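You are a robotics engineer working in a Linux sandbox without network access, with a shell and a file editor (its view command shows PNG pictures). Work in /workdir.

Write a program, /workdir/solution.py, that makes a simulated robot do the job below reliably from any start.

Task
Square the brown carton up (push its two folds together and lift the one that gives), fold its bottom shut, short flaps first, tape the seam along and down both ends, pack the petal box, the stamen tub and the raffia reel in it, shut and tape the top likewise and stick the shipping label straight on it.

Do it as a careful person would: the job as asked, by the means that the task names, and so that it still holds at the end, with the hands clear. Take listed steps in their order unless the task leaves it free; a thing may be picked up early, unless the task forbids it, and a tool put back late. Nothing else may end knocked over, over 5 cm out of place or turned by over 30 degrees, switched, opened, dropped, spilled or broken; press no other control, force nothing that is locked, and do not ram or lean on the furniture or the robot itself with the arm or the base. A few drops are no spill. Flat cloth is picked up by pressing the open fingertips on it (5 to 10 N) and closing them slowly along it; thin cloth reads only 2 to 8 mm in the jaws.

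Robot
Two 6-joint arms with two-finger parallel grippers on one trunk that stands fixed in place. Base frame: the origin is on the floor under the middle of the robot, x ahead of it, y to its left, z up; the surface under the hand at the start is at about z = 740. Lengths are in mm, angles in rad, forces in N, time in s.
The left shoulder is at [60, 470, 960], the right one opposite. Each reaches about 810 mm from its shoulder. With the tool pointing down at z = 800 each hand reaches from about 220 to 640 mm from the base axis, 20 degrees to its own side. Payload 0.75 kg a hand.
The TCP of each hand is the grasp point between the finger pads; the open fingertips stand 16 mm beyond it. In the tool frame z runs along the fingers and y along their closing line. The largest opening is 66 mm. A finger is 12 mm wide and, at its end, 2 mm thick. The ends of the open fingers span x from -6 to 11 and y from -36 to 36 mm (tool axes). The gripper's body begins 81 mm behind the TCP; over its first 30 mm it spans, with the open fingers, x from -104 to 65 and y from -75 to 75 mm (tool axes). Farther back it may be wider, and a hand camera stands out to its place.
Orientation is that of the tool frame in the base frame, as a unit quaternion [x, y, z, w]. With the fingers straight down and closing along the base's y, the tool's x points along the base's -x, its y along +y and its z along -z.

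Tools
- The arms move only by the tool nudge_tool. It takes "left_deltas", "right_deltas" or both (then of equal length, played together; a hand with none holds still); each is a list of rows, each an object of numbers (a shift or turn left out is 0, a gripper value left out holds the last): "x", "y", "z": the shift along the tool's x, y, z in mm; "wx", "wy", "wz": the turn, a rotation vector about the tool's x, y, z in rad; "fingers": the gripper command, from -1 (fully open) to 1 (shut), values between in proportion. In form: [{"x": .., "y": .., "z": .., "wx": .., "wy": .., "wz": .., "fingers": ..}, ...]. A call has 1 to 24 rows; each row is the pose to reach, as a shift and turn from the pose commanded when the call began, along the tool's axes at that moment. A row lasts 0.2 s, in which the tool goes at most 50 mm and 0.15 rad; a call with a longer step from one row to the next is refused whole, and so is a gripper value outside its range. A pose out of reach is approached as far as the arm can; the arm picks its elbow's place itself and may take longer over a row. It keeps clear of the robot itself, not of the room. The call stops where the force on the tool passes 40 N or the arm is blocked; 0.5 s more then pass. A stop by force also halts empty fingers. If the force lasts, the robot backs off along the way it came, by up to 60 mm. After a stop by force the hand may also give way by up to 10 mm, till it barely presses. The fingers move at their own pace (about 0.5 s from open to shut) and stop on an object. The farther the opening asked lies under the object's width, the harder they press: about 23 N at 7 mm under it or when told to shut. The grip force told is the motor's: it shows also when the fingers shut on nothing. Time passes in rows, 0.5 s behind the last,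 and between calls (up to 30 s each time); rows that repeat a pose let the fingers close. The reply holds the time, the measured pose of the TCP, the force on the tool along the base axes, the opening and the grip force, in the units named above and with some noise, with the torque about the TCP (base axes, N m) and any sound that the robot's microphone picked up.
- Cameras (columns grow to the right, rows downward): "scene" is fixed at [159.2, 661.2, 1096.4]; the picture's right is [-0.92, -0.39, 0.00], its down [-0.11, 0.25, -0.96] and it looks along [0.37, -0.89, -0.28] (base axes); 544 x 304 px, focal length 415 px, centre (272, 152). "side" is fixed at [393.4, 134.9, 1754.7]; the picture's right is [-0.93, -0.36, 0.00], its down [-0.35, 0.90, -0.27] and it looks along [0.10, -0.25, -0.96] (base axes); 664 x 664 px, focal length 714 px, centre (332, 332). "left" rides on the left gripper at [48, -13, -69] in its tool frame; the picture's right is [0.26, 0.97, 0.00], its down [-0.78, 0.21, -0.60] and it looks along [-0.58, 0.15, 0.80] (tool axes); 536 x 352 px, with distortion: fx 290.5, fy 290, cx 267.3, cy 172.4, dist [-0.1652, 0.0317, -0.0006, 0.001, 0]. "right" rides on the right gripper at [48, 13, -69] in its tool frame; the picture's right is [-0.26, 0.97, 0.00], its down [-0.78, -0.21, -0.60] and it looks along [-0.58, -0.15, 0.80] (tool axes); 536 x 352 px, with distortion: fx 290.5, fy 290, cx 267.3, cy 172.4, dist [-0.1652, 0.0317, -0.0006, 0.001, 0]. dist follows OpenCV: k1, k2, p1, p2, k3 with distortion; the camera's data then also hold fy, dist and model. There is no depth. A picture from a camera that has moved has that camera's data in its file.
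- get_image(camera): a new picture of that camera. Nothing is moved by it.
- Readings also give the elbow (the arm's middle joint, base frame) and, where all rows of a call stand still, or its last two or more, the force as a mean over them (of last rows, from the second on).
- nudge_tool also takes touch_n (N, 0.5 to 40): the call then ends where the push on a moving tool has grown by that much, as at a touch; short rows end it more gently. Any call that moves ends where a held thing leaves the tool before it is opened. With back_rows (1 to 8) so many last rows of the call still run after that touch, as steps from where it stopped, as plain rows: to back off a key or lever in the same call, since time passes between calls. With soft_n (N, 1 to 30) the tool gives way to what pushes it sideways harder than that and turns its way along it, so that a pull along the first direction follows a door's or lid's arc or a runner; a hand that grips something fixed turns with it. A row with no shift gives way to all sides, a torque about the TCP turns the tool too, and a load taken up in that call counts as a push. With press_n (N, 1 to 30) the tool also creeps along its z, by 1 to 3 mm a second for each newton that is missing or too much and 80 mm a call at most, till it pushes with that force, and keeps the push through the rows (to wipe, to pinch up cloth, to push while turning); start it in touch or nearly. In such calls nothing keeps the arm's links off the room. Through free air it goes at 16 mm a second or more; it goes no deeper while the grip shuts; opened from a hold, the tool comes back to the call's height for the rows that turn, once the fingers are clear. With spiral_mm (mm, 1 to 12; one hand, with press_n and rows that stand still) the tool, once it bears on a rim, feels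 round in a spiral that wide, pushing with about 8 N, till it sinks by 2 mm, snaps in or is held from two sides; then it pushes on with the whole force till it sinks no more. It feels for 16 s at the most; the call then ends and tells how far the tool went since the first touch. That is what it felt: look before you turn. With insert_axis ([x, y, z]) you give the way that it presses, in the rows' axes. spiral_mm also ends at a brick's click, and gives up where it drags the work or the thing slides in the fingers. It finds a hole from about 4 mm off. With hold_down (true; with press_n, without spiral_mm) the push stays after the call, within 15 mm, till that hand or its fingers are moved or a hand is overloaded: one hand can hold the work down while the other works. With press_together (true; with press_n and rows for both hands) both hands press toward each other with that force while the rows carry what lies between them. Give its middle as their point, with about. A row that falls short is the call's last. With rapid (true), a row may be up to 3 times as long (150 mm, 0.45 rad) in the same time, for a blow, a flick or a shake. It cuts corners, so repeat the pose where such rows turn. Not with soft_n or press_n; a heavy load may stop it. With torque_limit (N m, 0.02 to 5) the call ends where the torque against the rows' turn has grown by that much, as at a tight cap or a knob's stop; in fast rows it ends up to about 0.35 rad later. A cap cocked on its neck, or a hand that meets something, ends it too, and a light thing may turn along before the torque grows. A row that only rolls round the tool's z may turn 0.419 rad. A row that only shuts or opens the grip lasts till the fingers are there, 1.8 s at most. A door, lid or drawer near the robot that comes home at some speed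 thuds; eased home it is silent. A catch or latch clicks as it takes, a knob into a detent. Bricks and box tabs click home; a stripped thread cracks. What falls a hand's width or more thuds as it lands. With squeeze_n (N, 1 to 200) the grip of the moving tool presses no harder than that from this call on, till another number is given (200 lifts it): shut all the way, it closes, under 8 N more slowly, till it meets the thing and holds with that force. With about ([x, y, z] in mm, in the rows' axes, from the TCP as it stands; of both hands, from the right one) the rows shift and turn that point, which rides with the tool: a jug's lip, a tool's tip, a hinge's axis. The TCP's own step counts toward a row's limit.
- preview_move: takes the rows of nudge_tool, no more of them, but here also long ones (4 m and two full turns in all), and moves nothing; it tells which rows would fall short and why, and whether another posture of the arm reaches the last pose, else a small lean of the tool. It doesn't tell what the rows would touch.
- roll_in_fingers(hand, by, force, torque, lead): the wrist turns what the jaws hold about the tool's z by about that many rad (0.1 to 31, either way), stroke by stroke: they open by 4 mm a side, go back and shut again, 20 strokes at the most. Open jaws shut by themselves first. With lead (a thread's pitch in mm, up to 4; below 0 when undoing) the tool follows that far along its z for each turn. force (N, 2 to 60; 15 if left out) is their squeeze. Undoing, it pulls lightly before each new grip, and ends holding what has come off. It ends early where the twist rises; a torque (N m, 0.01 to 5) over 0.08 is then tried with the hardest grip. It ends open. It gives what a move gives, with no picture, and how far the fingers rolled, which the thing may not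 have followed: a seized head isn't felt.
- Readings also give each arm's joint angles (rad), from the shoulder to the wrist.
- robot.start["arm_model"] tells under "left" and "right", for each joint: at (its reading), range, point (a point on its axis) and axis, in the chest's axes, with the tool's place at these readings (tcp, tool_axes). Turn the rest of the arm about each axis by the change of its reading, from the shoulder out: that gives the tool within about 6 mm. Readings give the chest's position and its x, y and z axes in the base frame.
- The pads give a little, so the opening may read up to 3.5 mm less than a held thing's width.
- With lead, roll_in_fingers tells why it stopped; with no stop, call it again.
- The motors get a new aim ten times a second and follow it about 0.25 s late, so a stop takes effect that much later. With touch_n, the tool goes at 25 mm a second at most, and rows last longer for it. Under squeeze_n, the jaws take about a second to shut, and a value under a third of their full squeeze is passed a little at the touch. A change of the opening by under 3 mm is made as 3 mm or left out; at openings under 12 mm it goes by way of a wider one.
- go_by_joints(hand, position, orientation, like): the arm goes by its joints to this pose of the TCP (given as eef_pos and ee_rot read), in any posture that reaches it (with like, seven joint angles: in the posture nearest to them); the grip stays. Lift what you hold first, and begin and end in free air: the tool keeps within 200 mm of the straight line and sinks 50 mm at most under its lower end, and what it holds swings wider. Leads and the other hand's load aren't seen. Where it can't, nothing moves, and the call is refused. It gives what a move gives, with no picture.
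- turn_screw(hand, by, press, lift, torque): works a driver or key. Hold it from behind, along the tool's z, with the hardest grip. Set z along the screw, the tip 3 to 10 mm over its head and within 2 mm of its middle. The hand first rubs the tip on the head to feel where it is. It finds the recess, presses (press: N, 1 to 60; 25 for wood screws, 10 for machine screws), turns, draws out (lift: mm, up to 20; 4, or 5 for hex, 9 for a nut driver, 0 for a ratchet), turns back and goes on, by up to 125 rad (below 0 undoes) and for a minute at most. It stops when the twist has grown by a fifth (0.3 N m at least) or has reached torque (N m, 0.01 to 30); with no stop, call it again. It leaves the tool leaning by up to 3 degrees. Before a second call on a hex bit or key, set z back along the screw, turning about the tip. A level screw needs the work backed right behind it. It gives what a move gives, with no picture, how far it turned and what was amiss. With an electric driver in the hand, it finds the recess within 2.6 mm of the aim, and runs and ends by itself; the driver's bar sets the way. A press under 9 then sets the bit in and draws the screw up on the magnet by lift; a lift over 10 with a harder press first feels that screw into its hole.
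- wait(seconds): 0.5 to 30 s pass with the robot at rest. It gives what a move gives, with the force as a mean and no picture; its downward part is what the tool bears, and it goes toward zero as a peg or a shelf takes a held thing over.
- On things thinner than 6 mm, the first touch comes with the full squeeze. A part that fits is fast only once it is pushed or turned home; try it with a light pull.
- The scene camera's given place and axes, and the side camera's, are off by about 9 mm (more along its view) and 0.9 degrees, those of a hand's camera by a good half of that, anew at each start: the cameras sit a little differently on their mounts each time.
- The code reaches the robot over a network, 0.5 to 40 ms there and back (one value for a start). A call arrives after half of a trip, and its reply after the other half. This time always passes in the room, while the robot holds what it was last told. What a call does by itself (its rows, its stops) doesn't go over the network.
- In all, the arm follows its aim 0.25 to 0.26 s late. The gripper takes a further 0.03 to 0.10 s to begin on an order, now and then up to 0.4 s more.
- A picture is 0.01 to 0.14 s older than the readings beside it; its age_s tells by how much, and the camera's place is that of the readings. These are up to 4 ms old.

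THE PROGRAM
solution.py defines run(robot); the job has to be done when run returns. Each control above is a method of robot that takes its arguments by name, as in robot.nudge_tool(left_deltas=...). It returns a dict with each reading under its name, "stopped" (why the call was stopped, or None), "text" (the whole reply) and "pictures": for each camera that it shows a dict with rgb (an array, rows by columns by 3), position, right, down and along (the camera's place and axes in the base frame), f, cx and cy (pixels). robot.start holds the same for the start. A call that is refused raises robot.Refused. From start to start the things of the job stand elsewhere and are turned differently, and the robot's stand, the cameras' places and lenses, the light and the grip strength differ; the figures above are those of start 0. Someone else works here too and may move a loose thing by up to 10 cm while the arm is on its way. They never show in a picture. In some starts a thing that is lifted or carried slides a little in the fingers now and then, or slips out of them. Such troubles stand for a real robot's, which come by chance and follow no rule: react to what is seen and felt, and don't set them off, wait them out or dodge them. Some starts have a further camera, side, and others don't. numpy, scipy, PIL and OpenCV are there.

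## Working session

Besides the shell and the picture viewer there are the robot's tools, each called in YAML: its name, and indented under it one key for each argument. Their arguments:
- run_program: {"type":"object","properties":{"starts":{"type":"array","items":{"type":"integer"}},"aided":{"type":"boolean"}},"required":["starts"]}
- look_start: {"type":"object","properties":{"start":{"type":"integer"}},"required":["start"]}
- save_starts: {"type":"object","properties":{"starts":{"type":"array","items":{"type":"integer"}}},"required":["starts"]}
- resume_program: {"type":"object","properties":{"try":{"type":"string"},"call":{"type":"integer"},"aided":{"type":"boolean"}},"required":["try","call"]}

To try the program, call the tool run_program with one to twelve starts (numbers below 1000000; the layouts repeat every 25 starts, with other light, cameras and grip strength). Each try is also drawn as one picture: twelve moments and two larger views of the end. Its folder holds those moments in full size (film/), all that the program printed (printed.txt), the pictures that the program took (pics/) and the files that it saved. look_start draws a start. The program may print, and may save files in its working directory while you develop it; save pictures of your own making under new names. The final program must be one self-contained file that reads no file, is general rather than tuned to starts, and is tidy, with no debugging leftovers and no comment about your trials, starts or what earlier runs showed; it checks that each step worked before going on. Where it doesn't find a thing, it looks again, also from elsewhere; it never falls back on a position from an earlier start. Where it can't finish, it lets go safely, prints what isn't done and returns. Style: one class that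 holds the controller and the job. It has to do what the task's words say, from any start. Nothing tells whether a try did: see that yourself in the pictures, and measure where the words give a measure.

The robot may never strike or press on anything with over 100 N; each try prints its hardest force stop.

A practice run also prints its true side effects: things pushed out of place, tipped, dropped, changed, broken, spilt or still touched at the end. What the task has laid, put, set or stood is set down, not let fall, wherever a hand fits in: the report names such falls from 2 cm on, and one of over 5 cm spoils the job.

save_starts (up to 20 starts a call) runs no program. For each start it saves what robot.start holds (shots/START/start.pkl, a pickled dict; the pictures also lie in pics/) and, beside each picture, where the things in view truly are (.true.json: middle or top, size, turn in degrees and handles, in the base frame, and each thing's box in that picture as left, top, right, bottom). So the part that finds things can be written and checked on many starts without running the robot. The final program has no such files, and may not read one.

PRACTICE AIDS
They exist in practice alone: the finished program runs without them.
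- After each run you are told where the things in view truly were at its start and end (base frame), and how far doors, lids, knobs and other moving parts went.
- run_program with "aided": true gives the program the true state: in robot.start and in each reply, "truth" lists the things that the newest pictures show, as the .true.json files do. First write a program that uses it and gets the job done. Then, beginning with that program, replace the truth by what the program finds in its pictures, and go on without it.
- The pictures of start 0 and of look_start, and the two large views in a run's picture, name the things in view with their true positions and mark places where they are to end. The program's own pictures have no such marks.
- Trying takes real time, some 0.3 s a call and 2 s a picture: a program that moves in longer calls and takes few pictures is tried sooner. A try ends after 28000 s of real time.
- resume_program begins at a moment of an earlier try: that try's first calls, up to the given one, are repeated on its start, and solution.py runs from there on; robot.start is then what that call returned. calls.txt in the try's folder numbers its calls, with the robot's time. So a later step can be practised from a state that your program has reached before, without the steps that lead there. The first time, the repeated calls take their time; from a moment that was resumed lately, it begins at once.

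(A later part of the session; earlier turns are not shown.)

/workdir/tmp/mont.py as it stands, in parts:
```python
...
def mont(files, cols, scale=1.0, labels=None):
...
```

run_program:
  starts: [408,409,410,412,413,414,415,416,417,420,421,422]

```text
start 408: the program ran to its end; ended at 1408 s after 1122 calls; force stops 2, the hardest at 40 N; side effects: none; picture: runs/134_start408/film.png
truly, at the start (base frame, mm): brown carton middle [395.0, -196.0, 742.0], turned -91.0 degrees; petal box middle [302.0, 76.0, 760.0], turned -77.0 degrees; brown carton inside top [351.0, -195.0, 828.0], turned -91.0 degrees; stamen tub middle [408.0, 180.0, 769.0], turned -94.0 degrees; raffia reel middle [400.0, 84.0, 765.0], turned -88.0 degrees; shipping label middle [535.0, 145.0, 815.0], turned -112.0 degrees; label feeder middle [559.0, 136.0, 777.0], turned -112.0 degrees; brown carton left bottom flap middle [306.0, -159.0, 749.0], turned to 0.0 degrees (shut 90.0, open 0.0); brown carton front bottom flap middle [301.0, -194.0, 742.0], turned to 0.0 degrees (shut 90.0, open 0.0); brown carton left wall middle [396.0, -161.0, 749.0], turned to 2.0 degrees (shut 90.0, open 0.0); brown carton left top flap middle [486.0, -162.0, 749.0], turned to 0.0 degrees (shut 90.0, open 0.0); brown carton front top flap middle [489.0, -197.0, 742.0], turned to 0.0 degrees (shut 90.0, open 0.0); brown carton back bottom flap middle [299.0, -364.0, 752.0], turned to 0.0 degrees (shut 90.0, open 0.0); brown carton back wall middle [392.0, -366.0, 752.0], turned to 178.0 degrees (shut 90.0, open 0.0); brown carton back top flap middle [486.0, -367.0, 752.0], turned to 0.0 degrees (shut 90.0, open 0.0)
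truly, at the end (base frame, mm): brown carton middle [450.0, -49.0, 792.0], turned -21.0 degrees; petal box middle [441.0, -143.0, 766.0], turned -23.0 degrees; brown carton inside top [418.0, -129.0, 748.0], turned -21.0 degrees; stamen tub middle [366.0, -63.0, 776.0], turned 68.0 degrees; raffia reel middle [340.0, -136.0, 773.0], turned 85.0 degrees; shipping label middle [422.0, -87.0, 845.0], turned -111.0 degrees; red tape gun middle [449.0, -605.0, 769.0], turned -23.0 degrees
truly, parts that move: brown carton left bottom flap turns from 90 (shut) to 0 (open) degrees: 0 at the start, 0 to 96.9 on the way, 89.7 at the end; brown carton front bottom flap turns from 90 (shut) to 0 (open) degrees: 0 at the start, -2.9 to 90.3 on the way, 90 at the end; brown carton left wall turns from 90 (shut) to 0 (open) degrees: 2 at the start, 2 to 135 on the way, 89.3 at the end; brown carton left top flap turns from 90 (shut) to 0 (open) degrees: 0 at the start, 0 to 98.2 on the way, 90 at the end; brown carton front top flap turns from 90 (shut) to 0 (open) degrees: 0 at the start, -4 to 90.3 on the way, 90.3 at the end; brown carton back bottom flap turns from 90 (shut) to 0 (open) degrees: 0 at the start, -8.7 to 90.3 on the way, 90 at the end; brown carton back wall turns from 90 (shut) to 0 (open) degrees: 178 at the start, 45 to 178 on the way, 90.7 at the end; brown carton back top flap turns from 90 (shut) to 0 (open) degrees: 0 at the start, -3.5 to 90.3 on the way, 90.1 at the end
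Trying again because an arm was stopped on its way.
Trying again because an arm was stopped on its way.

start 409: the program ran to its end; ended at 1486 s after 1210 calls; force stops 0; side effects: none; picture: runs/134_start409/film.png
truly, at the start (base frame, mm): brown carton middle [433.0, -36.0, 742.0], turned -104.0 degrees; petal box middle [319.0, 286.0, 760.0], turned -106.0 degrees; brown carton inside top [390.0, -25.0, 828.0], turned -104.0 degrees; stamen tub middle [453.0, 343.0, 769.0], turned -90.0 degrees; raffia reel middle [442.0, 235.0, 765.0], turned -84.0 degrees; shipping label middle [560.0, 308.0, 815.0], turned -118.0 degrees; brown carton left bottom flap middle [354.0, 20.0, 749.0], turned to 0.0 degrees (shut 90.0, open 0.0); brown carton front bottom flap middle [342.0, -14.0, 742.0], turned to 0.0 degrees (shut 90.0, open 0.0); label feeder middle [583.0, 296.0, 777.0], turned -118.0 degrees; brown carton back bottom flap middle [302.0, -179.0, 752.0], turned to 0.0 degrees (shut 90.0, open 0.0); brown carton left wall middle [441.0, -2.0, 749.0], turned to 2.0 degrees (shut 90.0, open 0.0); brown carton back wall middle [393.0, -201.0, 752.0], turned to 178.0 degrees (shut 90.0, open 0.0); brown carton left top flap middle [529.0, -23.0, 749.0], turned to 0.0 degrees (shut 90.0, open 0.0); brown carton front top flap middle [524.0, -58.0, 742.0], turned to 0.0 degrees (shut 90.0, open 0.0); brown carton back top flap middle [484.0, -223.0, 752.0], turned to 0.0 degrees (shut 90.0, open 0.0)
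truly, at the end (base frame, mm): brown carton middle [446.0, -53.0, 792.0], turned -21.0 degrees; petal box middle [437.0, -146.0, 766.0], turned 157.0 degrees; brown carton inside top [414.0, -134.0, 748.0], turned -21.0 degrees; stamen tub middle [364.0, -77.0, 776.0], turned 32.0 degrees; raffia reel middle [333.0, -137.0, 773.0], turned 101.0 degrees; shipping label middle [417.0, -85.0, 845.0], turned -112.0 degrees; label feeder middle [583.0, 296.0, 777.0], turned -118.0 degrees; red tape gun middle [550.0, -490.0, 769.0], turned 10.0 degrees
truly, parts that move: brown carton left bottom flap turns from 90 (shut) to 0 (open) degrees: 0 at the start, 0 to 97.7 on the way, 89.7 at the end; brown carton front bottom flap turns from 90 (shut) to 0 (open) degrees: 0 at the start, -10 to 90.3 on the way, 90 at the end; brown carton back bottom flap turns from 90 (shut) to 0 (open) degrees: 0 at the start, -29.3 to 90.3 on the way, 90 at the end; brown carton left wall turns from 90 (shut) to 0 (open) degrees: 2 at the start, 2 to 135 on the way, 89.3 at the end; brown carton back wall turns from 90 (shut) to 0 (open) degrees: 178 at the start, 45 to 178 on the way, 90.7 at the end; brown carton left top flap turns from 90 (shut) to 0 (open) degrees: 0 at the start, -1.4 to 97.4 on the way, 90 at the end; brown carton front top flap turns from 90 (shut) to 0 (open) degrees: 0 at the start, -4.5 to 90.3 on the way, 90.3 at the end; brown carton back top flap turns from 90 (shut) to 0 (open) degrees: 0 at the start, -4.1 to 90.3 on the way, 90.1 at the end
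Trying again because a short flap does not go down.
Trying again because a short flap does not go down.
Trying again because the robot refused a move (it found no way there; nothing moved).

start 410: the program ran to its end; ended at 1395 s after 1115 calls; force stops 0; side effects: none; picture: runs/134_start410/film.png
truly, at the start (base frame, mm): brown carton middle [485.0, -115.0, 742.0], turned -90.0 degrees; petal box middle [375.0, 160.0, 760.0], turned -90.0 degrees; brown carton inside top [440.0, -115.0, 828.0], turned -90.0 degrees; stamen tub middle [475.0, 215.0, 769.0], turned -90.0 degrees; raffia reel middle [475.0, 115.0, 765.0], turned -90.0 degrees; shipping label middle [599.0, 155.0, 815.0], turned -90.0 degrees; brown carton front bottom flap middle [391.0, -115.0, 742.0], turned to 0.0 degrees (shut 90.0, open 0.0); brown carton left bottom flap middle [395.0, -80.0, 749.0], turned to 0.0 degrees (shut 90.0, open 0.0); brown carton back bottom flap middle [391.0, -285.0, 752.0], turned to 0.0 degrees (shut 90.0, open 0.0); brown carton left wall middle [485.0, -80.0, 749.0], turned to 2.0 degrees (shut 90.0, open 0.0); brown carton right bottom flap middle [395.0, -320.0, 745.0], turned to -0.0 degrees (shut 90.0, open 0.0); brown carton back wall middle [485.0, -285.0, 752.0], turned to 178.0 degrees (shut 90.0, open 0.0); brown carton left top flap middle [575.0, -80.0, 749.0], turned to 0.0 degrees (shut 90.0, open 0.0); brown carton front top flap middle [579.0, -115.0, 742.0], turned to 0.0 degrees (shut 90.0, open 0.0); label feeder middle [625.0, 155.0, 777.0], turned -90.0 degrees; brown carton back top flap middle [579.0, -285.0, 752.0], turned to 0.0 degrees (shut 90.0, open 0.0)
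truly, at the end (base frame, mm): brown carton middle [445.0, -50.0, 792.0], turned -19.0 degrees; petal box middle [438.0, -140.0, 766.0], turned 159.0 degrees; brown carton inside top [416.0, -131.0, 748.0], turned -19.0 degrees; stamen tub middle [365.0, -81.0, 776.0], turned -11.0 degrees; raffia reel middle [336.0, -131.0, 773.0], turned 91.0 degrees; shipping label middle [416.0, -80.0, 845.0], turned -109.0 degrees; red tape gun middle [505.0, -526.0, 769.0], turned 0.0 degrees
truly, parts that move: brown carton front bottom flap turns from 90 (shut) to 0 (open) degrees: 0 at the start, -3.1 to 90.3 on the way, 90 at the end; brown carton left bottom flap turns from 90 (shut) to 0 (open) degrees: 0 at the start, 0 to 101.1 on the way, 89.7 at the end; brown carton back bottom flap turns from 90 (shut) to 0 (open) degrees: 0 at the start, -8.6 to 90.3 on the way, 90 at the end; brown carton left wall turns from 90 (shut) to 0 (open) degrees: 2 at the start, 2 to 135 on the way, 90 at the end; brown carton right bottom flap turns from 90 (shut) to 0 (open) degrees: -0 at the start, -0 to 104.5 on the way, 89.7 at the end; brown carton back wall turns from 90 (shut) to 0 (open) degrees: 178 at the start, 45 to 178 on the way, 90 at the end; brown carton left top flap turns from 90 (shut) to 0 (open) degrees: 0 at the start, 0 to 99.1 on the way, 90 at the end; brown carton front top flap turns from 90 (shut) to 0 (open) degrees: 0 at the start, -3.5 to 90.3 on the way, 90.3 at the end

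start 412: the program ran to its end; ended at 1439 s after 1178 calls; force stops 0; side effects: none; picture: runs/134_start412/film.png
truly, at the start (base frame, mm): brown carton middle [476.0, -81.0, 742.0], turned -79.0 degrees; petal box middle [322.0, 149.0, 760.0], turned 53.0 degrees; brown carton inside top [433.0, -90.0, 828.0], turned -79.0 degrees; stamen tub middle [442.0, 265.0, 769.0], turned -89.0 degrees; raffia reel middle [455.0, 192.0, 765.0], turned -85.0 degrees; shipping label middle [553.0, 159.0, 815.0], turned -100.0 degrees; brown carton left bottom flap middle [381.0, -64.0, 749.0], turned to 0.0 degrees (shut 90.0, open 0.0); brown carton front bottom flap middle [384.0, -100.0, 742.0], turned to 0.0 degrees (shut 90.0, open 0.0); brown carton back bottom flap middle [418.0, -266.0, 752.0], turned to 0.0 degrees (shut 90.0, open 0.0); brown carton left wall middle [469.0, -47.0, 749.0], turned to 2.0 degrees (shut 90.0, open 0.0); brown carton back wall middle [510.0, -248.0, 752.0], turned to 178.0 degrees (shut 90.0, open 0.0); brown carton left top flap middle [557.0, -29.0, 749.0], turned to 0.0 degrees (shut 90.0, open 0.0); brown carton front top flap middle [568.0, -63.0, 742.0], turned to 0.0 degrees (shut 90.0, open 0.0); label feeder middle [578.0, 155.0, 777.0], turned -100.0 degrees; brown carton back top flap middle [602.0, -229.0, 752.0], turned to 0.0 degrees (shut 90.0, open 0.0)
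truly, at the end (base frame, mm): brown carton middle [446.0, -51.0, 792.0], turned -20.0 degrees; petal box middle [438.0, -142.0, 767.0], turned -20.0 degrees; stamen tub middle [361.0, -70.0, 776.0], turned 42.0 degrees; raffia reel middle [335.0, -137.0, 773.0], turned 69.0 degrees; shipping label middle [415.0, -87.0, 845.0], turned -110.0 degrees; red tape gun middle [471.0, -514.0, 769.0], turned 4.0 degrees
truly, parts that move: brown carton left bottom flap turns from 90 (shut) to 0 (open) degrees: 0 at the start, 0 to 102.6 on the way, 89.7 at the end; brown carton front bottom flap turns from 90 (shut) to 0 (open) degrees: 0 at the start, -3.9 to 90.3 on the way, 90 at the end; brown carton back bottom flap turns from 90 (shut) to 0 (open) degrees: 0 at the start, -8 to 90.3 on the way, 90 at the end; brown carton left wall turns from 90 (shut) to 0 (open) degrees: 2 at the start, 2 to 135 on the way, 89.1 at the end; brown carton back wall turns from 90 (shut) to 0 (open) degrees: 178 at the start, 45 to 178 on the way, 90.9 at the end; brown carton left top flap turns from 90 (shut) to 0 (open) degrees: 0 at the start, 0 to 101.5 on the way, 90 at the end; brown carton front top flap turns from 90 (shut) to 0 (open) degrees: 0 at the start, -3.8 to 90.3 on the way, 90.3 at the end; brown carton back top flap turns from 90 (shut) to 0 (open) degrees: 0 at the start, -3.5 to 90.3 on the way, 90.1 at the end

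start 413: the program ran to its end; ended at 1405 s after 1129 calls; force stops 0; side effects: none; picture: runs/134_start413/film.png
truly, at the start (base frame, mm): brown carton middle [484.0, -89.0, 742.0], turned -86.0 degrees; petal box middle [368.0, 180.0, 760.0], turned -25.0 degrees; brown carton inside top [440.0, -92.0, 828.0], turned -86.0 degrees; stamen tub middle [475.0, 215.0, 769.0], turned -90.0 degrees; raffia reel middle [480.0, 81.0, 765.0], turned -98.0 degrees; shipping label middle [585.0, 124.0, 815.0], turned -53.0 degrees; brown carton left bottom flap middle [392.0, -60.0, 749.0], turned to 0.0 degrees (shut 90.0, open 0.0); label feeder middle [606.0, 140.0, 777.0], turned -53.0 degrees; brown carton front bottom flap middle [391.0, -95.0, 742.0], turned to 0.0 degrees (shut 90.0, open 0.0); brown carton left wall middle [482.0, -54.0, 749.0], turned to 2.0 degrees (shut 90.0, open 0.0); brown carton back bottom flap middle [402.0, -265.0, 752.0], turned to 0.0 degrees (shut 90.0, open 0.0); brown carton right bottom flap middle [408.0, -300.0, 745.0], turned to -0.0 degrees (shut 90.0, open 0.0); brown carton back wall middle [496.0, -259.0, 752.0], turned to 178.0 degrees (shut 90.0, open 0.0); brown carton left top flap middle [572.0, -48.0, 749.0], turned to 0.0 degrees (shut 90.0, open 0.0); brown carton right wall middle [498.0, -294.0, 745.0], turned to 2.0 degrees (shut 90.0, open 0.0); brown carton front top flap middle [578.0, -83.0, 742.0], turned to 0.0 degrees (shut 90.0, open 0.0)
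truly, at the end (base frame, mm): brown carton middle [445.0, -55.0, 792.0], turned -19.0 degrees; petal box middle [436.0, -147.0, 767.0], turned 160.0 degrees; brown carton inside top [416.0, -137.0, 748.0], turned -19.0 degrees; stamen tub middle [362.0, -85.0, 776.0], turned -14.0 degrees; raffia reel middle [332.0, -146.0, 773.0], turned 64.0 degrees; shipping label middle [413.0, -88.0, 845.0], turned -109.0 degrees; red tape gun middle [504.0, -501.0, 769.0], turned -3.0 degrees
truly, parts that move: brown carton left bottom flap turns from 90 (shut) to 0 (open) degrees: 0 at the start, 0 to 103.6 on the way, 89.7 at the end; brown carton front bottom flap turns from 90 (shut) to 0 (open) degrees: 0 at the start, -3.6 to 90.3 on the way, 90 at the end; brown carton left wall turns from 90 (shut) to 0 (open) degrees: 2 at the start, 2 to 135 on the way, 90.1 at the end; brown carton back bottom flap turns from 90 (shut) to 0 (open) degrees: 0 at the start, -7.9 to 90.3 on the way, 90 at the end; brown carton right bottom flap turns from 90 (shut) to 0 (open) degrees: -0 at the start, -0 to 108.9 on the way, 89.7 at the end; brown carton back wall turns from 90 (shut) to 0 (open) degrees: 178 at the start, 45 to 178 on the way, 89.9 at the end; brown carton left top flap turns from 90 (shut) to 0 (open) degrees: 0 at the start, 0 to 97.2 on the way, 90 at the end; brown carton right wall turns from 90 (shut) to 0 (open) degrees: 2 at the start, 2 to 135 on the way, 90.1 at the end

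start 414: the program ran to its end; ended at 1476 s after 1187 calls; force stops 1, the hardest at 40 N; side effects: none; picture: runs/134_start414/film.png
truly, at the start (base frame, mm): brown carton middle [447.0, -156.0, 742.0], turned -87.0 degrees; petal box middle [325.0, 169.0, 760.0], turned 121.0 degrees; brown carton inside top [403.0, -158.0, 828.0], turned -87.0 degrees; stamen tub middle [452.0, 214.0, 769.0], turned -97.0 degrees; raffia reel middle [452.0, 108.0, 765.0], turned -62.0 degrees; shipping label middle [578.0, 133.0, 815.0], turned -98.0 degrees; brown carton left bottom flap middle [356.0, -125.0, 749.0], turned to 0.0 degrees (shut 90.0, open 0.0); brown carton front bottom flap middle [353.0, -160.0, 742.0], turned to 0.0 degrees (shut 90.0, open 0.0); brown carton left wall middle [446.0, -121.0, 749.0], turned to 2.0 degrees (shut 90.0, open 0.0); brown carton back bottom flap middle [361.0, -330.0, 752.0], turned to 0.0 degrees (shut 90.0, open 0.0); brown carton back wall middle [455.0, -326.0, 752.0], turned to 178.0 degrees (shut 90.0, open 0.0); brown carton left top flap middle [536.0, -117.0, 749.0], turned to 0.0 degrees (shut 90.0, open 0.0); label feeder middle [604.0, 130.0, 777.0], turned -98.0 degrees; brown carton front top flap middle [541.0, -152.0, 742.0], turned to 0.0 degrees (shut 90.0, open 0.0); brown carton back top flap middle [548.0, -322.0, 752.0], turned to 0.0 degrees (shut 90.0, open 0.0); brown carton right top flap middle [546.0, -357.0, 745.0], turned to -0.0 degrees (shut 90.0, open 0.0)
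truly, at the end (base frame, mm): brown carton middle [444.0, -48.0, 792.0], turned -21.0 degrees; petal box middle [436.0, -140.0, 766.0], turned 160.0 degrees; brown carton inside top [413.0, -129.0, 748.0], turned -21.0 degrees; stamen tub middle [362.0, -68.0, 776.0], turned 22.0 degrees; raffia reel middle [335.0, -138.0, 773.0], turned 162.0 degrees; shipping label middle [414.0, -84.0, 845.0], turned -111.0 degrees; red tape gun middle [429.0, -518.0, 769.0], turned 2.0 degrees
truly, parts that move: brown carton left bottom flap turns from 90 (shut) to 0 (open) degrees: 0 at the start, 0 to 99.3 on the way, 89.7 at the end; brown carton front bottom flap turns from 90 (shut) to 0 (open) degrees: 0 at the start, -2.9 to 90.3 on the way, 90 at the end; brown carton left wall turns from 90 (shut) to 0 (open) degrees: 2 at the start, 2 to 135 on the way, 88.8 at the end; brown carton back bottom flap turns from 90 (shut) to 0 (open) degrees: 0 at the start, -7.2 to 90.3 on the way, 90 at the end; brown carton back wall turns from 90 (shut) to 0 (open) degrees: 178 at the start, 45 to 178 on the way, 91.2 at the end; brown carton left top flap turns from 90 (shut) to 0 (open) degrees: 0 at the start, 0 to 99.4 on the way, 90 at the end; brown carton front top flap turns from 90 (shut) to 0 (open) degrees: 0 at the start, -4 to 90.3 on the way, 90.3 at the end; brown carton back top flap turns from 90 (shut) to 0 (open) degrees: 0 at the start, -4.1 to 90.3 on the way, 90.1 at the end
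Trying again because an arm was stopped on its way.

start 415: the program ran to its end; ended at 1514 s after 1246 calls; force stops 0; side effects: none; picture: runs/134_start415/film.png
truly, at the start (base frame, mm): brown carton middle [500.0, -205.0, 742.0], turned -105.0 degrees; petal box middle [368.0, 117.0, 760.0], turned 111.0 degrees; brown carton inside top [457.0, -193.0, 828.0], turned -105.0 degrees; stamen tub middle [462.0, 167.0, 769.0], turned -88.0 degrees; raffia reel middle [485.0, 91.0, 765.0], turned -95.0 degrees; shipping label middle [630.0, 144.0, 815.0], turned -109.0 degrees; brown carton front bottom flap middle [409.0, -180.0, 742.0], turned to 0.0 degrees (shut 90.0, open 0.0); brown carton left bottom flap middle [422.0, -147.0, 749.0], turned to 0.0 degrees (shut 90.0, open 0.0); brown carton back bottom flap middle [365.0, -344.0, 752.0], turned to 0.0 degrees (shut 90.0, open 0.0); brown carton left wall middle [509.0, -171.0, 749.0], turned to 2.0 degrees (shut 90.0, open 0.0); brown carton back wall middle [455.0, -369.0, 752.0], turned to 178.0 degrees (shut 90.0, open 0.0); brown carton left top flap middle [596.0, -195.0, 749.0], turned to 0.0 degrees (shut 90.0, open 0.0); brown carton front top flap middle [591.0, -230.0, 742.0], turned to 0.0 degrees (shut 90.0, open 0.0); brown carton back top flap middle [546.0, -394.0, 752.0], turned to 0.0 degrees (shut 90.0, open 0.0); label feeder middle [654.0, 135.0, 777.0], turned -109.0 degrees
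truly, at the end (base frame, mm): brown carton middle [447.0, -49.0, 792.0], turned -20.0 degrees; petal box middle [443.0, -143.0, 767.0], turned -21.0 degrees; brown carton inside top [416.0, -131.0, 748.0], turned -20.0 degrees; stamen tub middle [367.0, -77.0, 776.0], turned 18.0 degrees; raffia reel middle [340.0, -133.0, 773.0], turned 167.0 degrees; shipping label middle [421.0, -90.0, 845.0], turned -111.0 degrees; red tape gun middle [488.0, -598.0, 769.0], turned 21.0 degrees
truly, parts that move: brown carton front bottom flap turns from 90 (shut) to 0 (open) degrees: 0 at the start, -2.9 to 90.3 on the way, 90 at the end; brown carton left bottom flap turns from 90 (shut) to 0 (open) degrees: 0 at the start, 0 to 104 on the way, 89.7 at the end; brown carton back bottom flap turns from 90 (shut) to 0 (open) degrees: 0 at the start, -7.9 to 90.3 on the way, 90 at the end; brown carton left wall turns from 90 (shut) to 0 (open) degrees: 2 at the start, 2 to 135 on the way, 89.7 at the end; brown carton back wall turns from 90 (shut) to 0 (open) degrees: 178 at the start, 45 to 178 on the way, 90.3 at the end; brown carton left top flap turns from 90 (shut) to 0 (open) degrees: 0 at the start, 0 to 98.1 on the way, 90 at the end; brown carton front top flap turns from 90 (shut) to 0 (open) degrees: 0 at the start, -4 to 90.3 on the way, 90.3 at the end; brown carton back top flap turns from 90 (shut) to 0 (open) degrees: 0 at the start, -4.1 to 90.3 on the way, 90.1 at the end
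Trying again because a long flap does not go down.

start 416: the program ran to its end; ended at 1583 s after 1290 calls; force stops 0; side effects: none; picture: runs/134_start416/film.png
truly, at the start (base frame, mm): brown carton middle [403.0, -209.0, 742.0], turned -60.0 degrees; petal box middle [317.0, 122.0, 760.0], turned 140.0 degrees; brown carton inside top [365.0, -231.0, 828.0], turned -60.0 degrees; stamen tub middle [433.0, 101.0, 769.0], turned -90.0 degrees; raffia reel middle [391.0, -3.0, 765.0], turned -89.0 degrees; shipping label middle [515.0, 60.0, 815.0], turned -89.0 degrees; label feeder middle [541.0, 60.0, 777.0], turned -89.0 degrees; brown carton left bottom flap middle [308.0, -223.0, 749.0], turned to 0.0 degrees (shut 90.0, open 0.0); brown carton left wall middle [386.0, -178.0, 749.0], turned to 2.0 degrees (shut 90.0, open 0.0); brown carton front bottom flap middle [322.0, -256.0, 742.0], turned to 0.0 degrees (shut 90.0, open 0.0); brown carton left top flap middle [463.0, -133.0, 749.0], turned to 0.0 degrees (shut 90.0, open 0.0); brown carton front top flap middle [484.0, -162.0, 742.0], turned to 0.0 degrees (shut 90.0, open 0.0); brown carton back wall middle [489.0, -356.0, 752.0], turned to 178.0 degrees (shut 90.0, open 0.0); brown carton back bottom flap middle [407.0, -403.0, 752.0], turned to 0.0 degrees (shut 90.0, open 0.0); brown carton back top flap middle [570.0, -308.0, 752.0], turned to 0.0 degrees (shut 90.0, open 0.0)
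truly, at the end (base frame, mm): brown carton middle [443.0, -53.0, 792.0], turned -20.0 degrees; petal box middle [436.0, -144.0, 766.0], turned -23.0 degrees; brown carton inside top [414.0, -134.0, 748.0], turned -20.0 degrees; stamen tub middle [367.0, -77.0, 776.0], turned 1.0 degrees; raffia reel middle [333.0, -138.0, 773.0], turned 126.0 degrees; shipping label middle [410.0, -86.0, 845.0], turned -110.0 degrees
truly, parts that move: brown carton left bottom flap turns from 90 (shut) to 0 (open) degrees: 0 at the start, 0 to 97 on the way, 89.7 at the end; brown carton left wall turns from 90 (shut) to 0 (open) degrees: 2 at the start, 2 to 135 on the way, 90.1 at the end; brown carton front bottom flap turns from 90 (shut) to 0 (open) degrees: 0 at the start, -4.4 to 90.3 on the way, 90 at the end; brown carton left top flap turns from 90 (shut) to 0 (open) degrees: 0 at the start, -0.1 to 100.8 on the way, 90 at the end; brown carton front top flap turns from 90 (shut) to 0 (open) degrees: 0 at the start, -4.2 to 90.3 on the way, 90.3 at the end; brown carton back wall turns from 90 (shut) to 0 (open) degrees: 178 at the start, 45 to 178 on the way, 89.9 at the end; brown carton back bottom flap turns from 90 (shut) to 0 (open) degrees: 0 at the start, -23.2 to 90.3 on the way, 90 at the end; brown carton back top flap turns from 90 (shut) to 0 (open) degrees: 0 at the start, -3.6 to 90.3 on the way, 90.1 at the end
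Trying again because a short flap does not go down.

start 417: the program ran to its end; ended at 1370 s after 1099 calls; force stops 0; side effects: none; picture: runs/134_start417/film.png
truly, at the start (base frame, mm): brown carton middle [507.0, -146.0, 742.0], turned -96.0 degrees; petal box middle [370.0, 206.0, 760.0], turned 87.0 degrees; brown carton inside top [462.0, -141.0, 828.0], turned -96.0 degrees; stamen tub middle [475.0, 244.0, 769.0], turned -120.0 degrees; raffia reel middle [468.0, 142.0, 765.0], turned -73.0 degrees; shipping label middle [573.0, 155.0, 815.0], turned -77.0 degrees; brown carton left bottom flap middle [421.0, -102.0, 749.0], turned to 0.0 degrees (shut 90.0, open 0.0); brown carton front bottom flap middle [413.0, -137.0, 742.0], turned to 0.0 degrees (shut 90.0, open 0.0); brown carton back bottom flap middle [397.0, -306.0, 752.0], turned to 0.0 degrees (shut 90.0, open 0.0); brown carton left wall middle [510.0, -111.0, 749.0], turned to 2.0 degrees (shut 90.0, open 0.0); brown carton back wall middle [490.0, -315.0, 752.0], turned to 178.0 degrees (shut 90.0, open 0.0); brown carton left top flap middle [600.0, -120.0, 749.0], turned to 0.0 degrees (shut 90.0, open 0.0); brown carton front top flap middle [600.0, -155.0, 742.0], turned to 0.0 degrees (shut 90.0, open 0.0); brown carton back top flap middle [584.0, -324.0, 752.0], turned to 0.0 degrees (shut 90.0, open 0.0)
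truly, at the end (base frame, mm): brown carton middle [458.0, -47.0, 792.0], turned -21.0 degrees; petal box middle [449.0, -140.0, 767.0], turned 159.0 degrees; brown carton inside top [427.0, -128.0, 748.0], turned -21.0 degrees; stamen tub middle [375.0, -79.0, 776.0], turned 17.0 degrees; raffia reel middle [345.0, -130.0, 773.0], turned 108.0 degrees; shipping label middle [424.0, -82.0, 845.0], turned -110.0 degrees; red tape gun middle [540.0, -581.0, 769.0], turned 2.0 degrees
truly, parts that move: brown carton left bottom flap turns from 90 (shut) to 0 (open) degrees: 0 at the start, 0 to 100.1 on the way, 89.7 at the end; brown carton front bottom flap turns from 90 (shut) to 0 (open) degrees: 0 at the start, -3.3 to 90.3 on the way, 90 at the end; brown carton back bottom flap turns from 90 (shut) to 0 (open) degrees: 0 at the start, -8.4 to 90.3 on the way, 90 at the end; brown carton left wall turns from 90 (shut) to 0 (open) degrees: 2 at the start, 2 to 135 on the way, 91.2 at the end; brown carton back wall turns from 90 (shut) to 0 (open) degrees: 178 at the start, 45 to 178 on the way, 88.8 at the end; brown carton left top flap turns from 90 (shut) to 0 (open) degrees: 0 at the start, 0 to 100 on the way, 90 at the end; brown carton front top flap turns from 90 (shut) to 0 (open) degrees: 0 at the start, -4.1 to 90.3 on the way, 90.3 at the end; brown carton back top flap turns from 90 (shut) to 0 (open) degrees: 0 at the start, -4.5 to 90.3 on the way, 90.1 at the end

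start 420: the program ran to its end; ended at 1614 s after 1334 calls; force stops 1, the hardest at 40 N; side effects: none; picture: runs/134_start420/film.png
truly, at the start (base frame, mm): brown carton middle [489.0, -201.0, 742.0], turned -79.0 degrees; petal box middle [418.0, 42.0, 760.0], turned -170.0 degrees; brown carton inside top [445.0, -209.0, 828.0], turned -79.0 degrees; stamen tub middle [502.0, 156.0, 769.0], turned -113.0 degrees; raffia reel middle [532.0, 41.0, 765.0], turned -78.0 degrees; shipping label middle [636.0, 147.0, 815.0], turned -108.0 degrees; brown carton left bottom flap middle [394.0, -183.0, 749.0], turned to 0.0 degrees (shut 90.0, open 0.0); brown carton front bottom flap middle [397.0, -218.0, 742.0], turned to 0.0 degrees (shut 90.0, open 0.0); brown carton left wall middle [482.0, -166.0, 749.0], turned to 2.0 degrees (shut 90.0, open 0.0); brown carton back bottom flap middle [428.0, -385.0, 752.0], turned to 0.0 degrees (shut 90.0, open 0.0); brown carton left top flap middle [571.0, -150.0, 749.0], turned to 0.0 degrees (shut 90.0, open 0.0); brown carton back wall middle [520.0, -368.0, 752.0], turned to 178.0 degrees (shut 90.0, open 0.0); brown carton front top flap middle [581.0, -183.0, 742.0], turned to 0.0 degrees (shut 90.0, open 0.0); brown carton back top flap middle [612.0, -350.0, 752.0], turned to 0.0 degrees (shut 90.0, open 0.0); label feeder middle [661.0, 139.0, 777.0], turned -108.0 degrees
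truly, at the end (base frame, mm): brown carton middle [489.0, -53.0, 792.0], turned -19.0 degrees; petal box middle [481.0, -141.0, 767.0], turned -18.0 degrees; stamen tub middle [404.0, -81.0, 776.0], turned 35.0 degrees; raffia reel middle [376.0, -139.0, 773.0], turned 89.0 degrees; shipping label middle [460.0, -87.0, 845.0], turned -108.0 degrees; red tape gun middle [536.0, -555.0, 769.0], turned -2.0 degrees
truly, parts that move: brown carton left bottom flap turns from 90 (shut) to 0 (open) degrees: 0 at the start, 0 to 98.9 on the way, 89.7 at the end; brown carton front bottom flap turns from 90 (shut) to 0 (open) degrees: 0 at the start, -3.4 to 90.3 on the way, 90 at the end; brown carton left wall turns from 90 (shut) to 0 (open) degrees: 2 at the start, 2 to 135 on the way, 92 at the end; brown carton back bottom flap turns from 90 (shut) to 0 (open) degrees: 0 at the start, -8.1 to 90.3 on the way, 90 at the end; brown carton left top flap turns from 90 (shut) to 0 (open) degrees: 0 at the start, 0 to 99.5 on the way, 90 at the end; brown carton back wall turns from 90 (shut) to 0 (open) degrees: 178 at the start, 45 to 178 on the way, 88 at the end; brown carton front top flap turns from 90 (shut) to 0 (open) degrees: 0 at the start, -3.7 to 90.3 on the way, 90.3 at the end; brown carton back top flap turns from 90 (shut) to 0 (open) degrees: 0 at the start, -3.5 to 90.3 on the way, 90.1 at the end
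Trying again because an arm was stopped on its way.

start 421: the program ran to its end; ended at 1360 s after 1093 calls; force stops 0; side effects: none; picture: runs/134_start421/film.png
truly, at the start (base frame, mm): brown carton middle [452.0, -134.0, 742.0], turned -65.0 degrees; petal box middle [323.0, 82.0, 760.0], turned -92.0 degrees; brown carton inside top [411.0, -153.0, 828.0], turned -65.0 degrees; stamen tub middle [422.0, 165.0, 769.0], turned -99.0 degrees; raffia reel middle [426.0, 85.0, 765.0], turned -104.0 degrees; shipping label middle [525.0, 128.0, 815.0], turned -103.0 degrees; brown carton left bottom flap middle [355.0, -140.0, 749.0], turned to 0.0 degrees (shut 90.0, open 0.0); brown carton front bottom flap middle [367.0, -174.0, 742.0], turned to 0.0 degrees (shut 90.0, open 0.0); label feeder middle [551.0, 122.0, 777.0], turned -103.0 degrees; brown carton left wall middle [437.0, -102.0, 749.0], turned to 2.0 degrees (shut 90.0, open 0.0); brown carton left top flap middle [519.0, -65.0, 749.0], turned to 0.0 degrees (shut 90.0, open 0.0); brown carton back bottom flap middle [438.0, -328.0, 752.0], turned to 0.0 degrees (shut 90.0, open 0.0); brown carton front top flap middle [537.0, -95.0, 742.0], turned to 0.0 degrees (shut 90.0, open 0.0); brown carton back wall middle [523.0, -289.0, 752.0], turned to 178.0 degrees (shut 90.0, open 0.0); brown carton right bottom flap middle [456.0, -358.0, 745.0], turned to -0.0 degrees (shut 90.0, open 0.0); brown carton back top flap middle [608.0, -249.0, 752.0], turned to 0.0 degrees (shut 90.0, open 0.0)
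truly, at the end (base frame, mm): brown carton middle [445.0, -54.0, 792.0], turned -21.0 degrees; petal box middle [437.0, -145.0, 766.0], turned 159.0 degrees; brown carton inside top [414.0, -135.0, 748.0], turned -21.0 degrees; stamen tub middle [359.0, -79.0, 776.0], turned 28.0 degrees; raffia reel middle [336.0, -142.0, 773.0], turned 70.0 degrees; shipping label middle [412.0, -91.0, 845.0], turned -111.0 degrees; red tape gun middle [463.0, -568.0, 769.0], turned 10.0 degrees
truly, parts that move: brown carton left bottom flap turns from 90 (shut) to 0 (open) degrees: 0 at the start, 0 to 106 on the way, 89.7 at the end; brown carton front bottom flap turns from 90 (shut) to 0 (open) degrees: 0 at the start, -2 to 90.3 on the way, 90 at the end; brown carton left wall turns from 90 (shut) to 0 (open) degrees: 2 at the start, 2 to 135 on the way, 90.1 at the end; brown carton left top flap turns from 90 (shut) to 0 (open) degrees: 0 at the start, 0 to 96.8 on the way, 90 at the end; brown carton back bottom flap turns from 90 (shut) to 0 (open) degrees: 0 at the start, -12.6 to 90.3 on the way, 90 at the end; brown carton front top flap turns from 90 (shut) to 0 (open) degrees: 0 at the start, -3.9 to 90.3 on the way, 90.3 at the end; brown carton back wall turns from 90 (shut) to 0 (open) degrees: 178 at the start, 45 to 178 on the way, 89.9 at the end; brown carton right bottom flap turns from 90 (shut) to 0 (open) degrees: -0 at the start, -0 to 106.7 on the way, 89.7 at the end
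Trying again because an arm was stopped on its way.

start 422: the program ran to its end; ended at 1377 s after 1111 calls; force stops 0; side effects: none; picture: runs/134_start422/film.png
truly, at the start (base frame, mm): brown carton middle [435.0, -15.0, 742.0], turned -90.0 degrees; petal box middle [327.0, 303.0, 760.0], turned -109.0 degrees; brown carton inside top [390.0, -15.0, 828.0], turned -90.0 degrees; stamen tub middle [425.0, 315.0, 769.0], turned -90.0 degrees; raffia reel middle [425.0, 215.0, 765.0], turned -90.0 degrees; shipping label middle [549.0, 255.0, 815.0], turned -90.0 degrees; brown carton front bottom flap middle [341.0, -15.0, 742.0], turned to 0.0 degrees (shut 90.0, open 0.0); brown carton left bottom flap middle [345.0, 20.0, 749.0], turned to 0.0 degrees (shut 90.0, open 0.0); brown carton left wall middle [435.0, 20.0, 749.0], turned to 2.0 degrees (shut 90.0, open 0.0); brown carton back bottom flap middle [341.0, -185.0, 752.0], turned to 0.0 degrees (shut 90.0, open 0.0); brown carton back wall middle [435.0, -185.0, 752.0], turned to 178.0 degrees (shut 90.0, open 0.0); brown carton left top flap middle [525.0, 20.0, 749.0], turned to 0.0 degrees (shut 90.0, open 0.0); brown carton front top flap middle [529.0, -15.0, 742.0], turned to 0.0 degrees (shut 90.0, open 0.0); label feeder middle [575.0, 255.0, 777.0], turned -90.0 degrees; brown carton back top flap middle [529.0, -185.0, 752.0], turned to 0.0 degrees (shut 90.0, open 0.0); red tape gun middle [460.0, -420.0, 769.0], turned 0.0 degrees
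truly, at the end (base frame, mm): brown carton middle [442.0, -52.0, 792.0], turned -20.0 degrees; petal box middle [440.0, -147.0, 767.0], turned 158.0 degrees; brown carton inside top [412.0, -133.0, 748.0], turned -20.0 degrees; stamen tub middle [365.0, -80.0, 776.0], turned -4.0 degrees; raffia reel middle [339.0, -139.0, 773.0], turned 76.0 degrees; shipping label middle [413.0, -87.0, 845.0], turned -112.0 degrees; red tape gun middle [455.0, -420.0, 769.0], turned 0.0 degrees; label feeder middle [575.0, 255.0, 777.0], turned -90.0 degrees
truly, parts that move: brown carton front bottom flap turns from 90 (shut) to 0 (open) degrees: 0 at the start, -3.6 to 90.3 on the way, 90 at the end; brown carton left bottom flap turns from 90 (shut) to 0 (open) degrees: 0 at the start, 0 to 101.2 on the way, 89.7 at the end; brown carton left wall turns from 90 (shut) to 0 (open) degrees: 2 at the start, 2 to 135 on the way, 89.3 at the end; brown carton back bottom flap turns from 90 (shut) to 0 (open) degrees: 0 at the start, -8.7 to 90.3 on the way, 90 at the end; brown carton back wall turns from 90 (shut) to 0 (open) degrees: 178 at the start, 45 to 178 on the way, 90.6 at the end; brown carton left top flap turns from 90 (shut) to 0 (open) degrees: 0 at the start, 0 to 98.8 on the way, 90 at the end; brown carton front top flap turns from 90 (shut) to 0 (open) degrees: 0 at the start, -4.4 to 90.3 on the way, 90.3 at the end; brown carton back top flap turns from 90 (shut) to 0 (open) degrees: 0 at the start, -3.1 to 90.3 on the way, 90.1 at the end
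```

```bash
cd /workdir
ls runs/134_start409; ls runs/134_start409/pics | wc -l; ls runs/134_start409/pics | tail -12; head -c 700 runs/134_start409/calls.txt; echo; tail -3 runs/134_start409/calls.txt | cut -c1-300; cat tmp/mont.py
```

```text
calls.txt
film
film.png
pics
printed.txt
solution.py
308
931_left.json
931_left.png
934_left.json
934_left.png
946_right.json
946_right.png
949_right.json
949_right.png
970_left.json
970_left.png
973_left.json
973_left.png
1 1.1 s go_by_joints
2 2.3 s go_by_joints
3 2.3 s get_image
4 3.6 s go_by_joints
5 3.6 s get_image
6 5.5 s go_by_joints
7 6.5 s wait
8 6.5 s get_image
9 8.0 s go_by_joints
10 9.0 s wait
11 9.0 s get_image
12 10.7 s go_by_joints
13 11.7 s wait
14 11.7 s get_image
15 13.7 s go_by_joints
16 14.7 s wait
17 14.7 s get_image
18 16.7 s go_by_joints
19 17.7 s wait
20 17.7 s get_image
21 19.9 s go_by_joints
22 20.9 s wait
23 20.9 s get_image
24 23.1 s go_by_joints
25 24.1 s wait
26 24.1 s get_image
27 25.6 s go_by_joints
28 26.6 s wait
29 26.6 s get_image
30 29.1 s go_by_joints
31 30.9 s go_by_joints
32 31.9 s wait
33 31.9 s get_image
34 34.4 s go_by_joints
35 35.4 s wait
36 35.4 s get_image
37 37.3 
1207 1484.3 s wait
1208 1484.3 s get_image
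1209 1486.3 s go_by_joints
import cv2, numpy as np, sys
def mont(files, cols, scale=1.0, labels=None):
    ims=[]
    for i,f in enumerate(files):
        im=cv2.imread(f) if isinstance(f,str) else f
        if im is None: im=np.zeros_like(ims[0]) if ims else np.zeros((100,100,3),np.uint8)
        else:
            im=cv2.resize(im,None,fx=scale,fy=scale,interpolation=cv2.INTER_AREA if scale<1 else cv2.INTER_CUBIC)
        if labels: cv2.putText(im,str(labels[i]),(4,16),cv2.FONT_HERSHEY_SIMPLEX,0.55,(0,255,255),2)
        ims.append(im)
    h=max(i.shape[0] for i in ims); w=max(i.shape[1] for i in ims)
    rows=(len(ims)+cols-1)//cols
    M=np.zeros((rows*h,cols*w,3),np.uint8)
    for k,im in enumerate(ims):
        M[(k//cols)*h:(k//cols)*h+im.shape[0],(k%cols)*w:(k%cols)*w+im.shape[1]]=im
    return M
```

```bash
cd /workdir; cat > tmp/ends.py <<'E'
import sys,glob,re,cv2,numpy as np
sys.path.insert(0,'/workdir/tmp'); from mont import mont
run=sys.argv[1]; A=[];B=[];L=[]
for d in sorted(glob.glob(f'/workdir/runs/{run}_start*')):
    calls=[l.split() for l in open(d+'/calls.txt')]
    P=sorted((int(re.findall(r'/(\d+)_',f)[-1]),f) for f in glob.glob(d+'/pics/*_*.png') if re.search(r'/\d+_(left|right)\.png',f))
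    P=[(n,f) for n,f in P if n>0]
    w=[(n,f,'left' in f.split('/')[-1],calls[n-2][3]=='wait',float(calls[n-1][1])) for n,f in P]
    k=next(i for i in range(len(w)-6) if w[i][4]>550 and all(x[2] and x[3] for x in w[i:i+6]))
    def cut(f): 
        im=cv2.imread(f); return (255*(im/255.)**0.8).astype(np.uint8)[0:300,60:476]
    A.append(cut(w[k-4][1])); B.append(cut(w[-2][1])); L.append(d[-3:])
cv2.imwrite('/workdir/tmp/a.png',mont(A,4,0.8,L)); cv2.imwrite('/workdir/tmp/b.png',mont(B,4,0.8,L))
E
python3 tmp/ends.py 134
```

```text
Traceback (most recent call last):
  File "/workdir/tmp/ends.py", line 8, in <module>
    w=[(n,f,'left' in f.split('/')[-1],calls[n-2][3]=='wait',float(calls[n-1][1])) for n,f in P]
                                       ~~~~~^^^^^
IndexError: list index out of range
```

View /workdir/tmp/a.png

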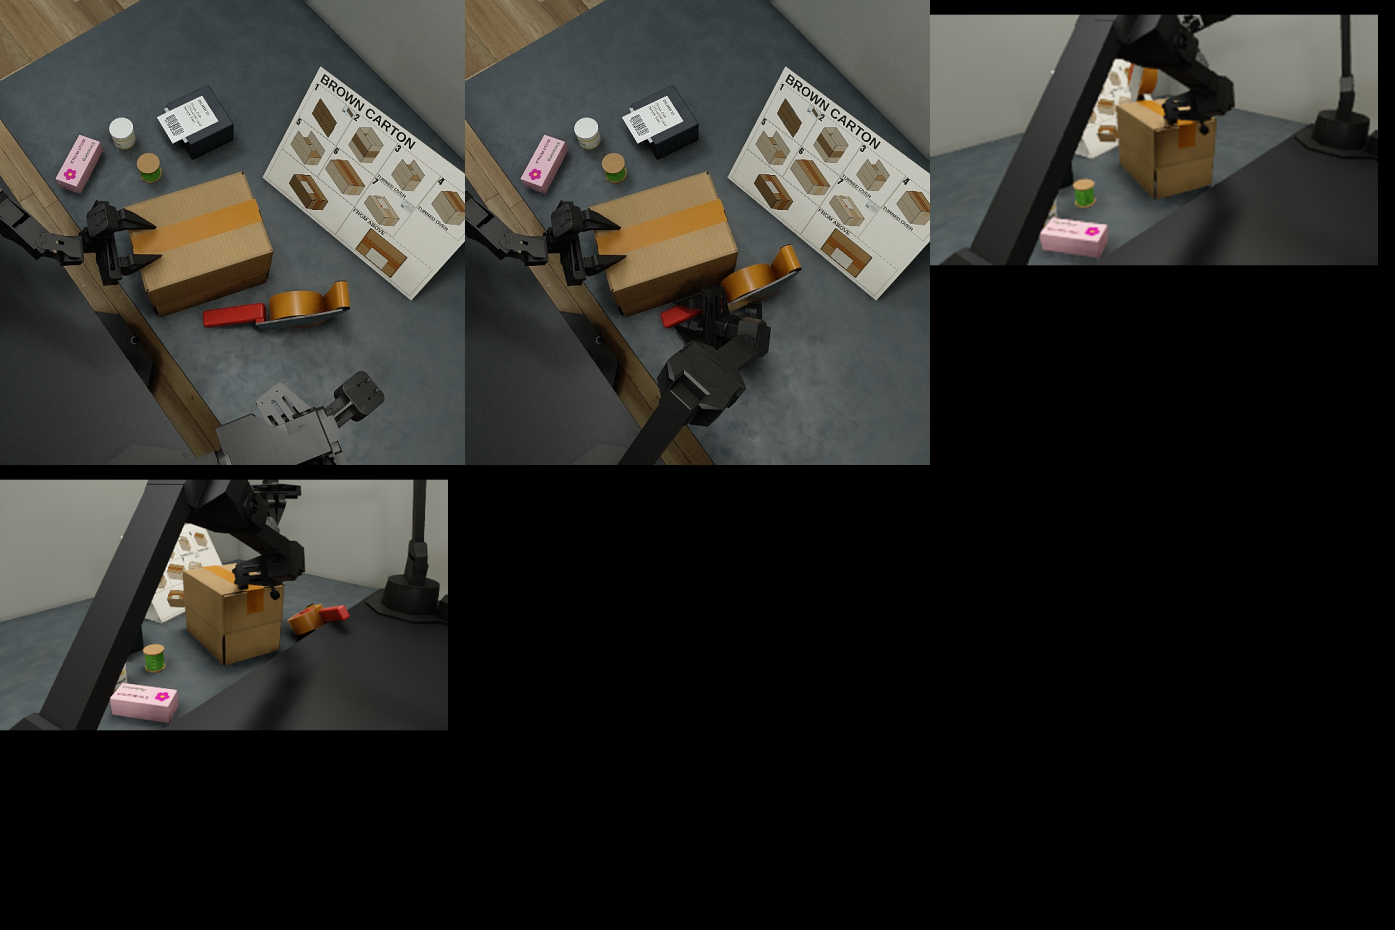

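View /workdir/tmp/b.png

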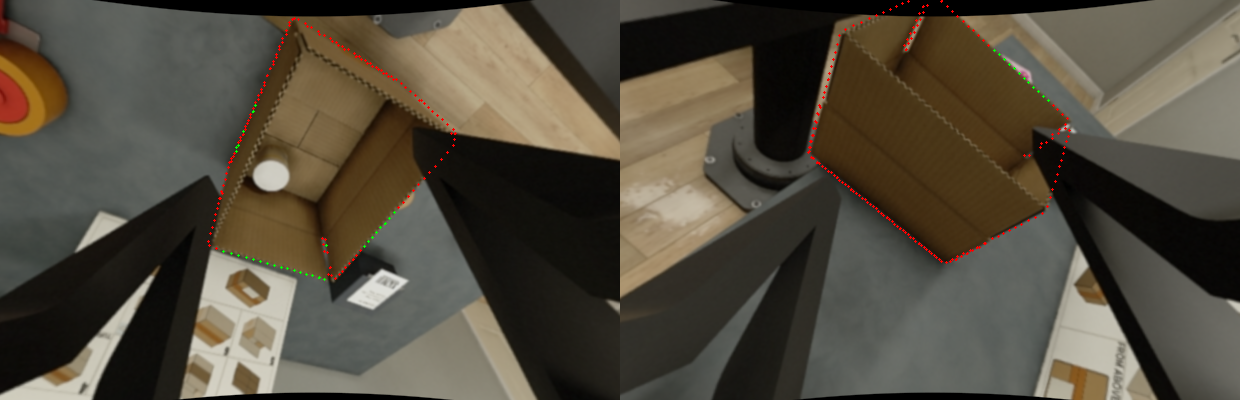

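```bash
cd /workdir; ls runs/134_start409/pics | grep png | sort -n | sed -n '1,6p;148,160p' | tr '\n' ' '; grep -c get_image runs/134_start409/calls.txt; grep get_image runs/134_start409/calls.txt | tail -3
```

```text
000_left.png 000_right.png 000_scene.png 000_side.png 003_right.png 005_right.png 1185_left.png 1204_right.png 1207_right.png 1212_left.png 1215_left.png 1273_left.png 1276_left.png 150
1148 1400.9 s get_image
1205 1481.7 s get_image
1208 1484.3 s get_image
```

```bash
cd /workdir; python3 - <<'E'
s=open('tmp/ends.py').read()
s=s.replace("P=[(n,f) for n,f in P if n>0]","P=list(zip([int(c[0]) for c in calls if c[3]=='get_image'],[f for n,f in P if n>0]))")
open('tmp/ends.py','w').write(s)
E
rm tmp/a.png tmp/b.png; python3 tmp/ends.py 134 && echo ok
```

```text
ok
```

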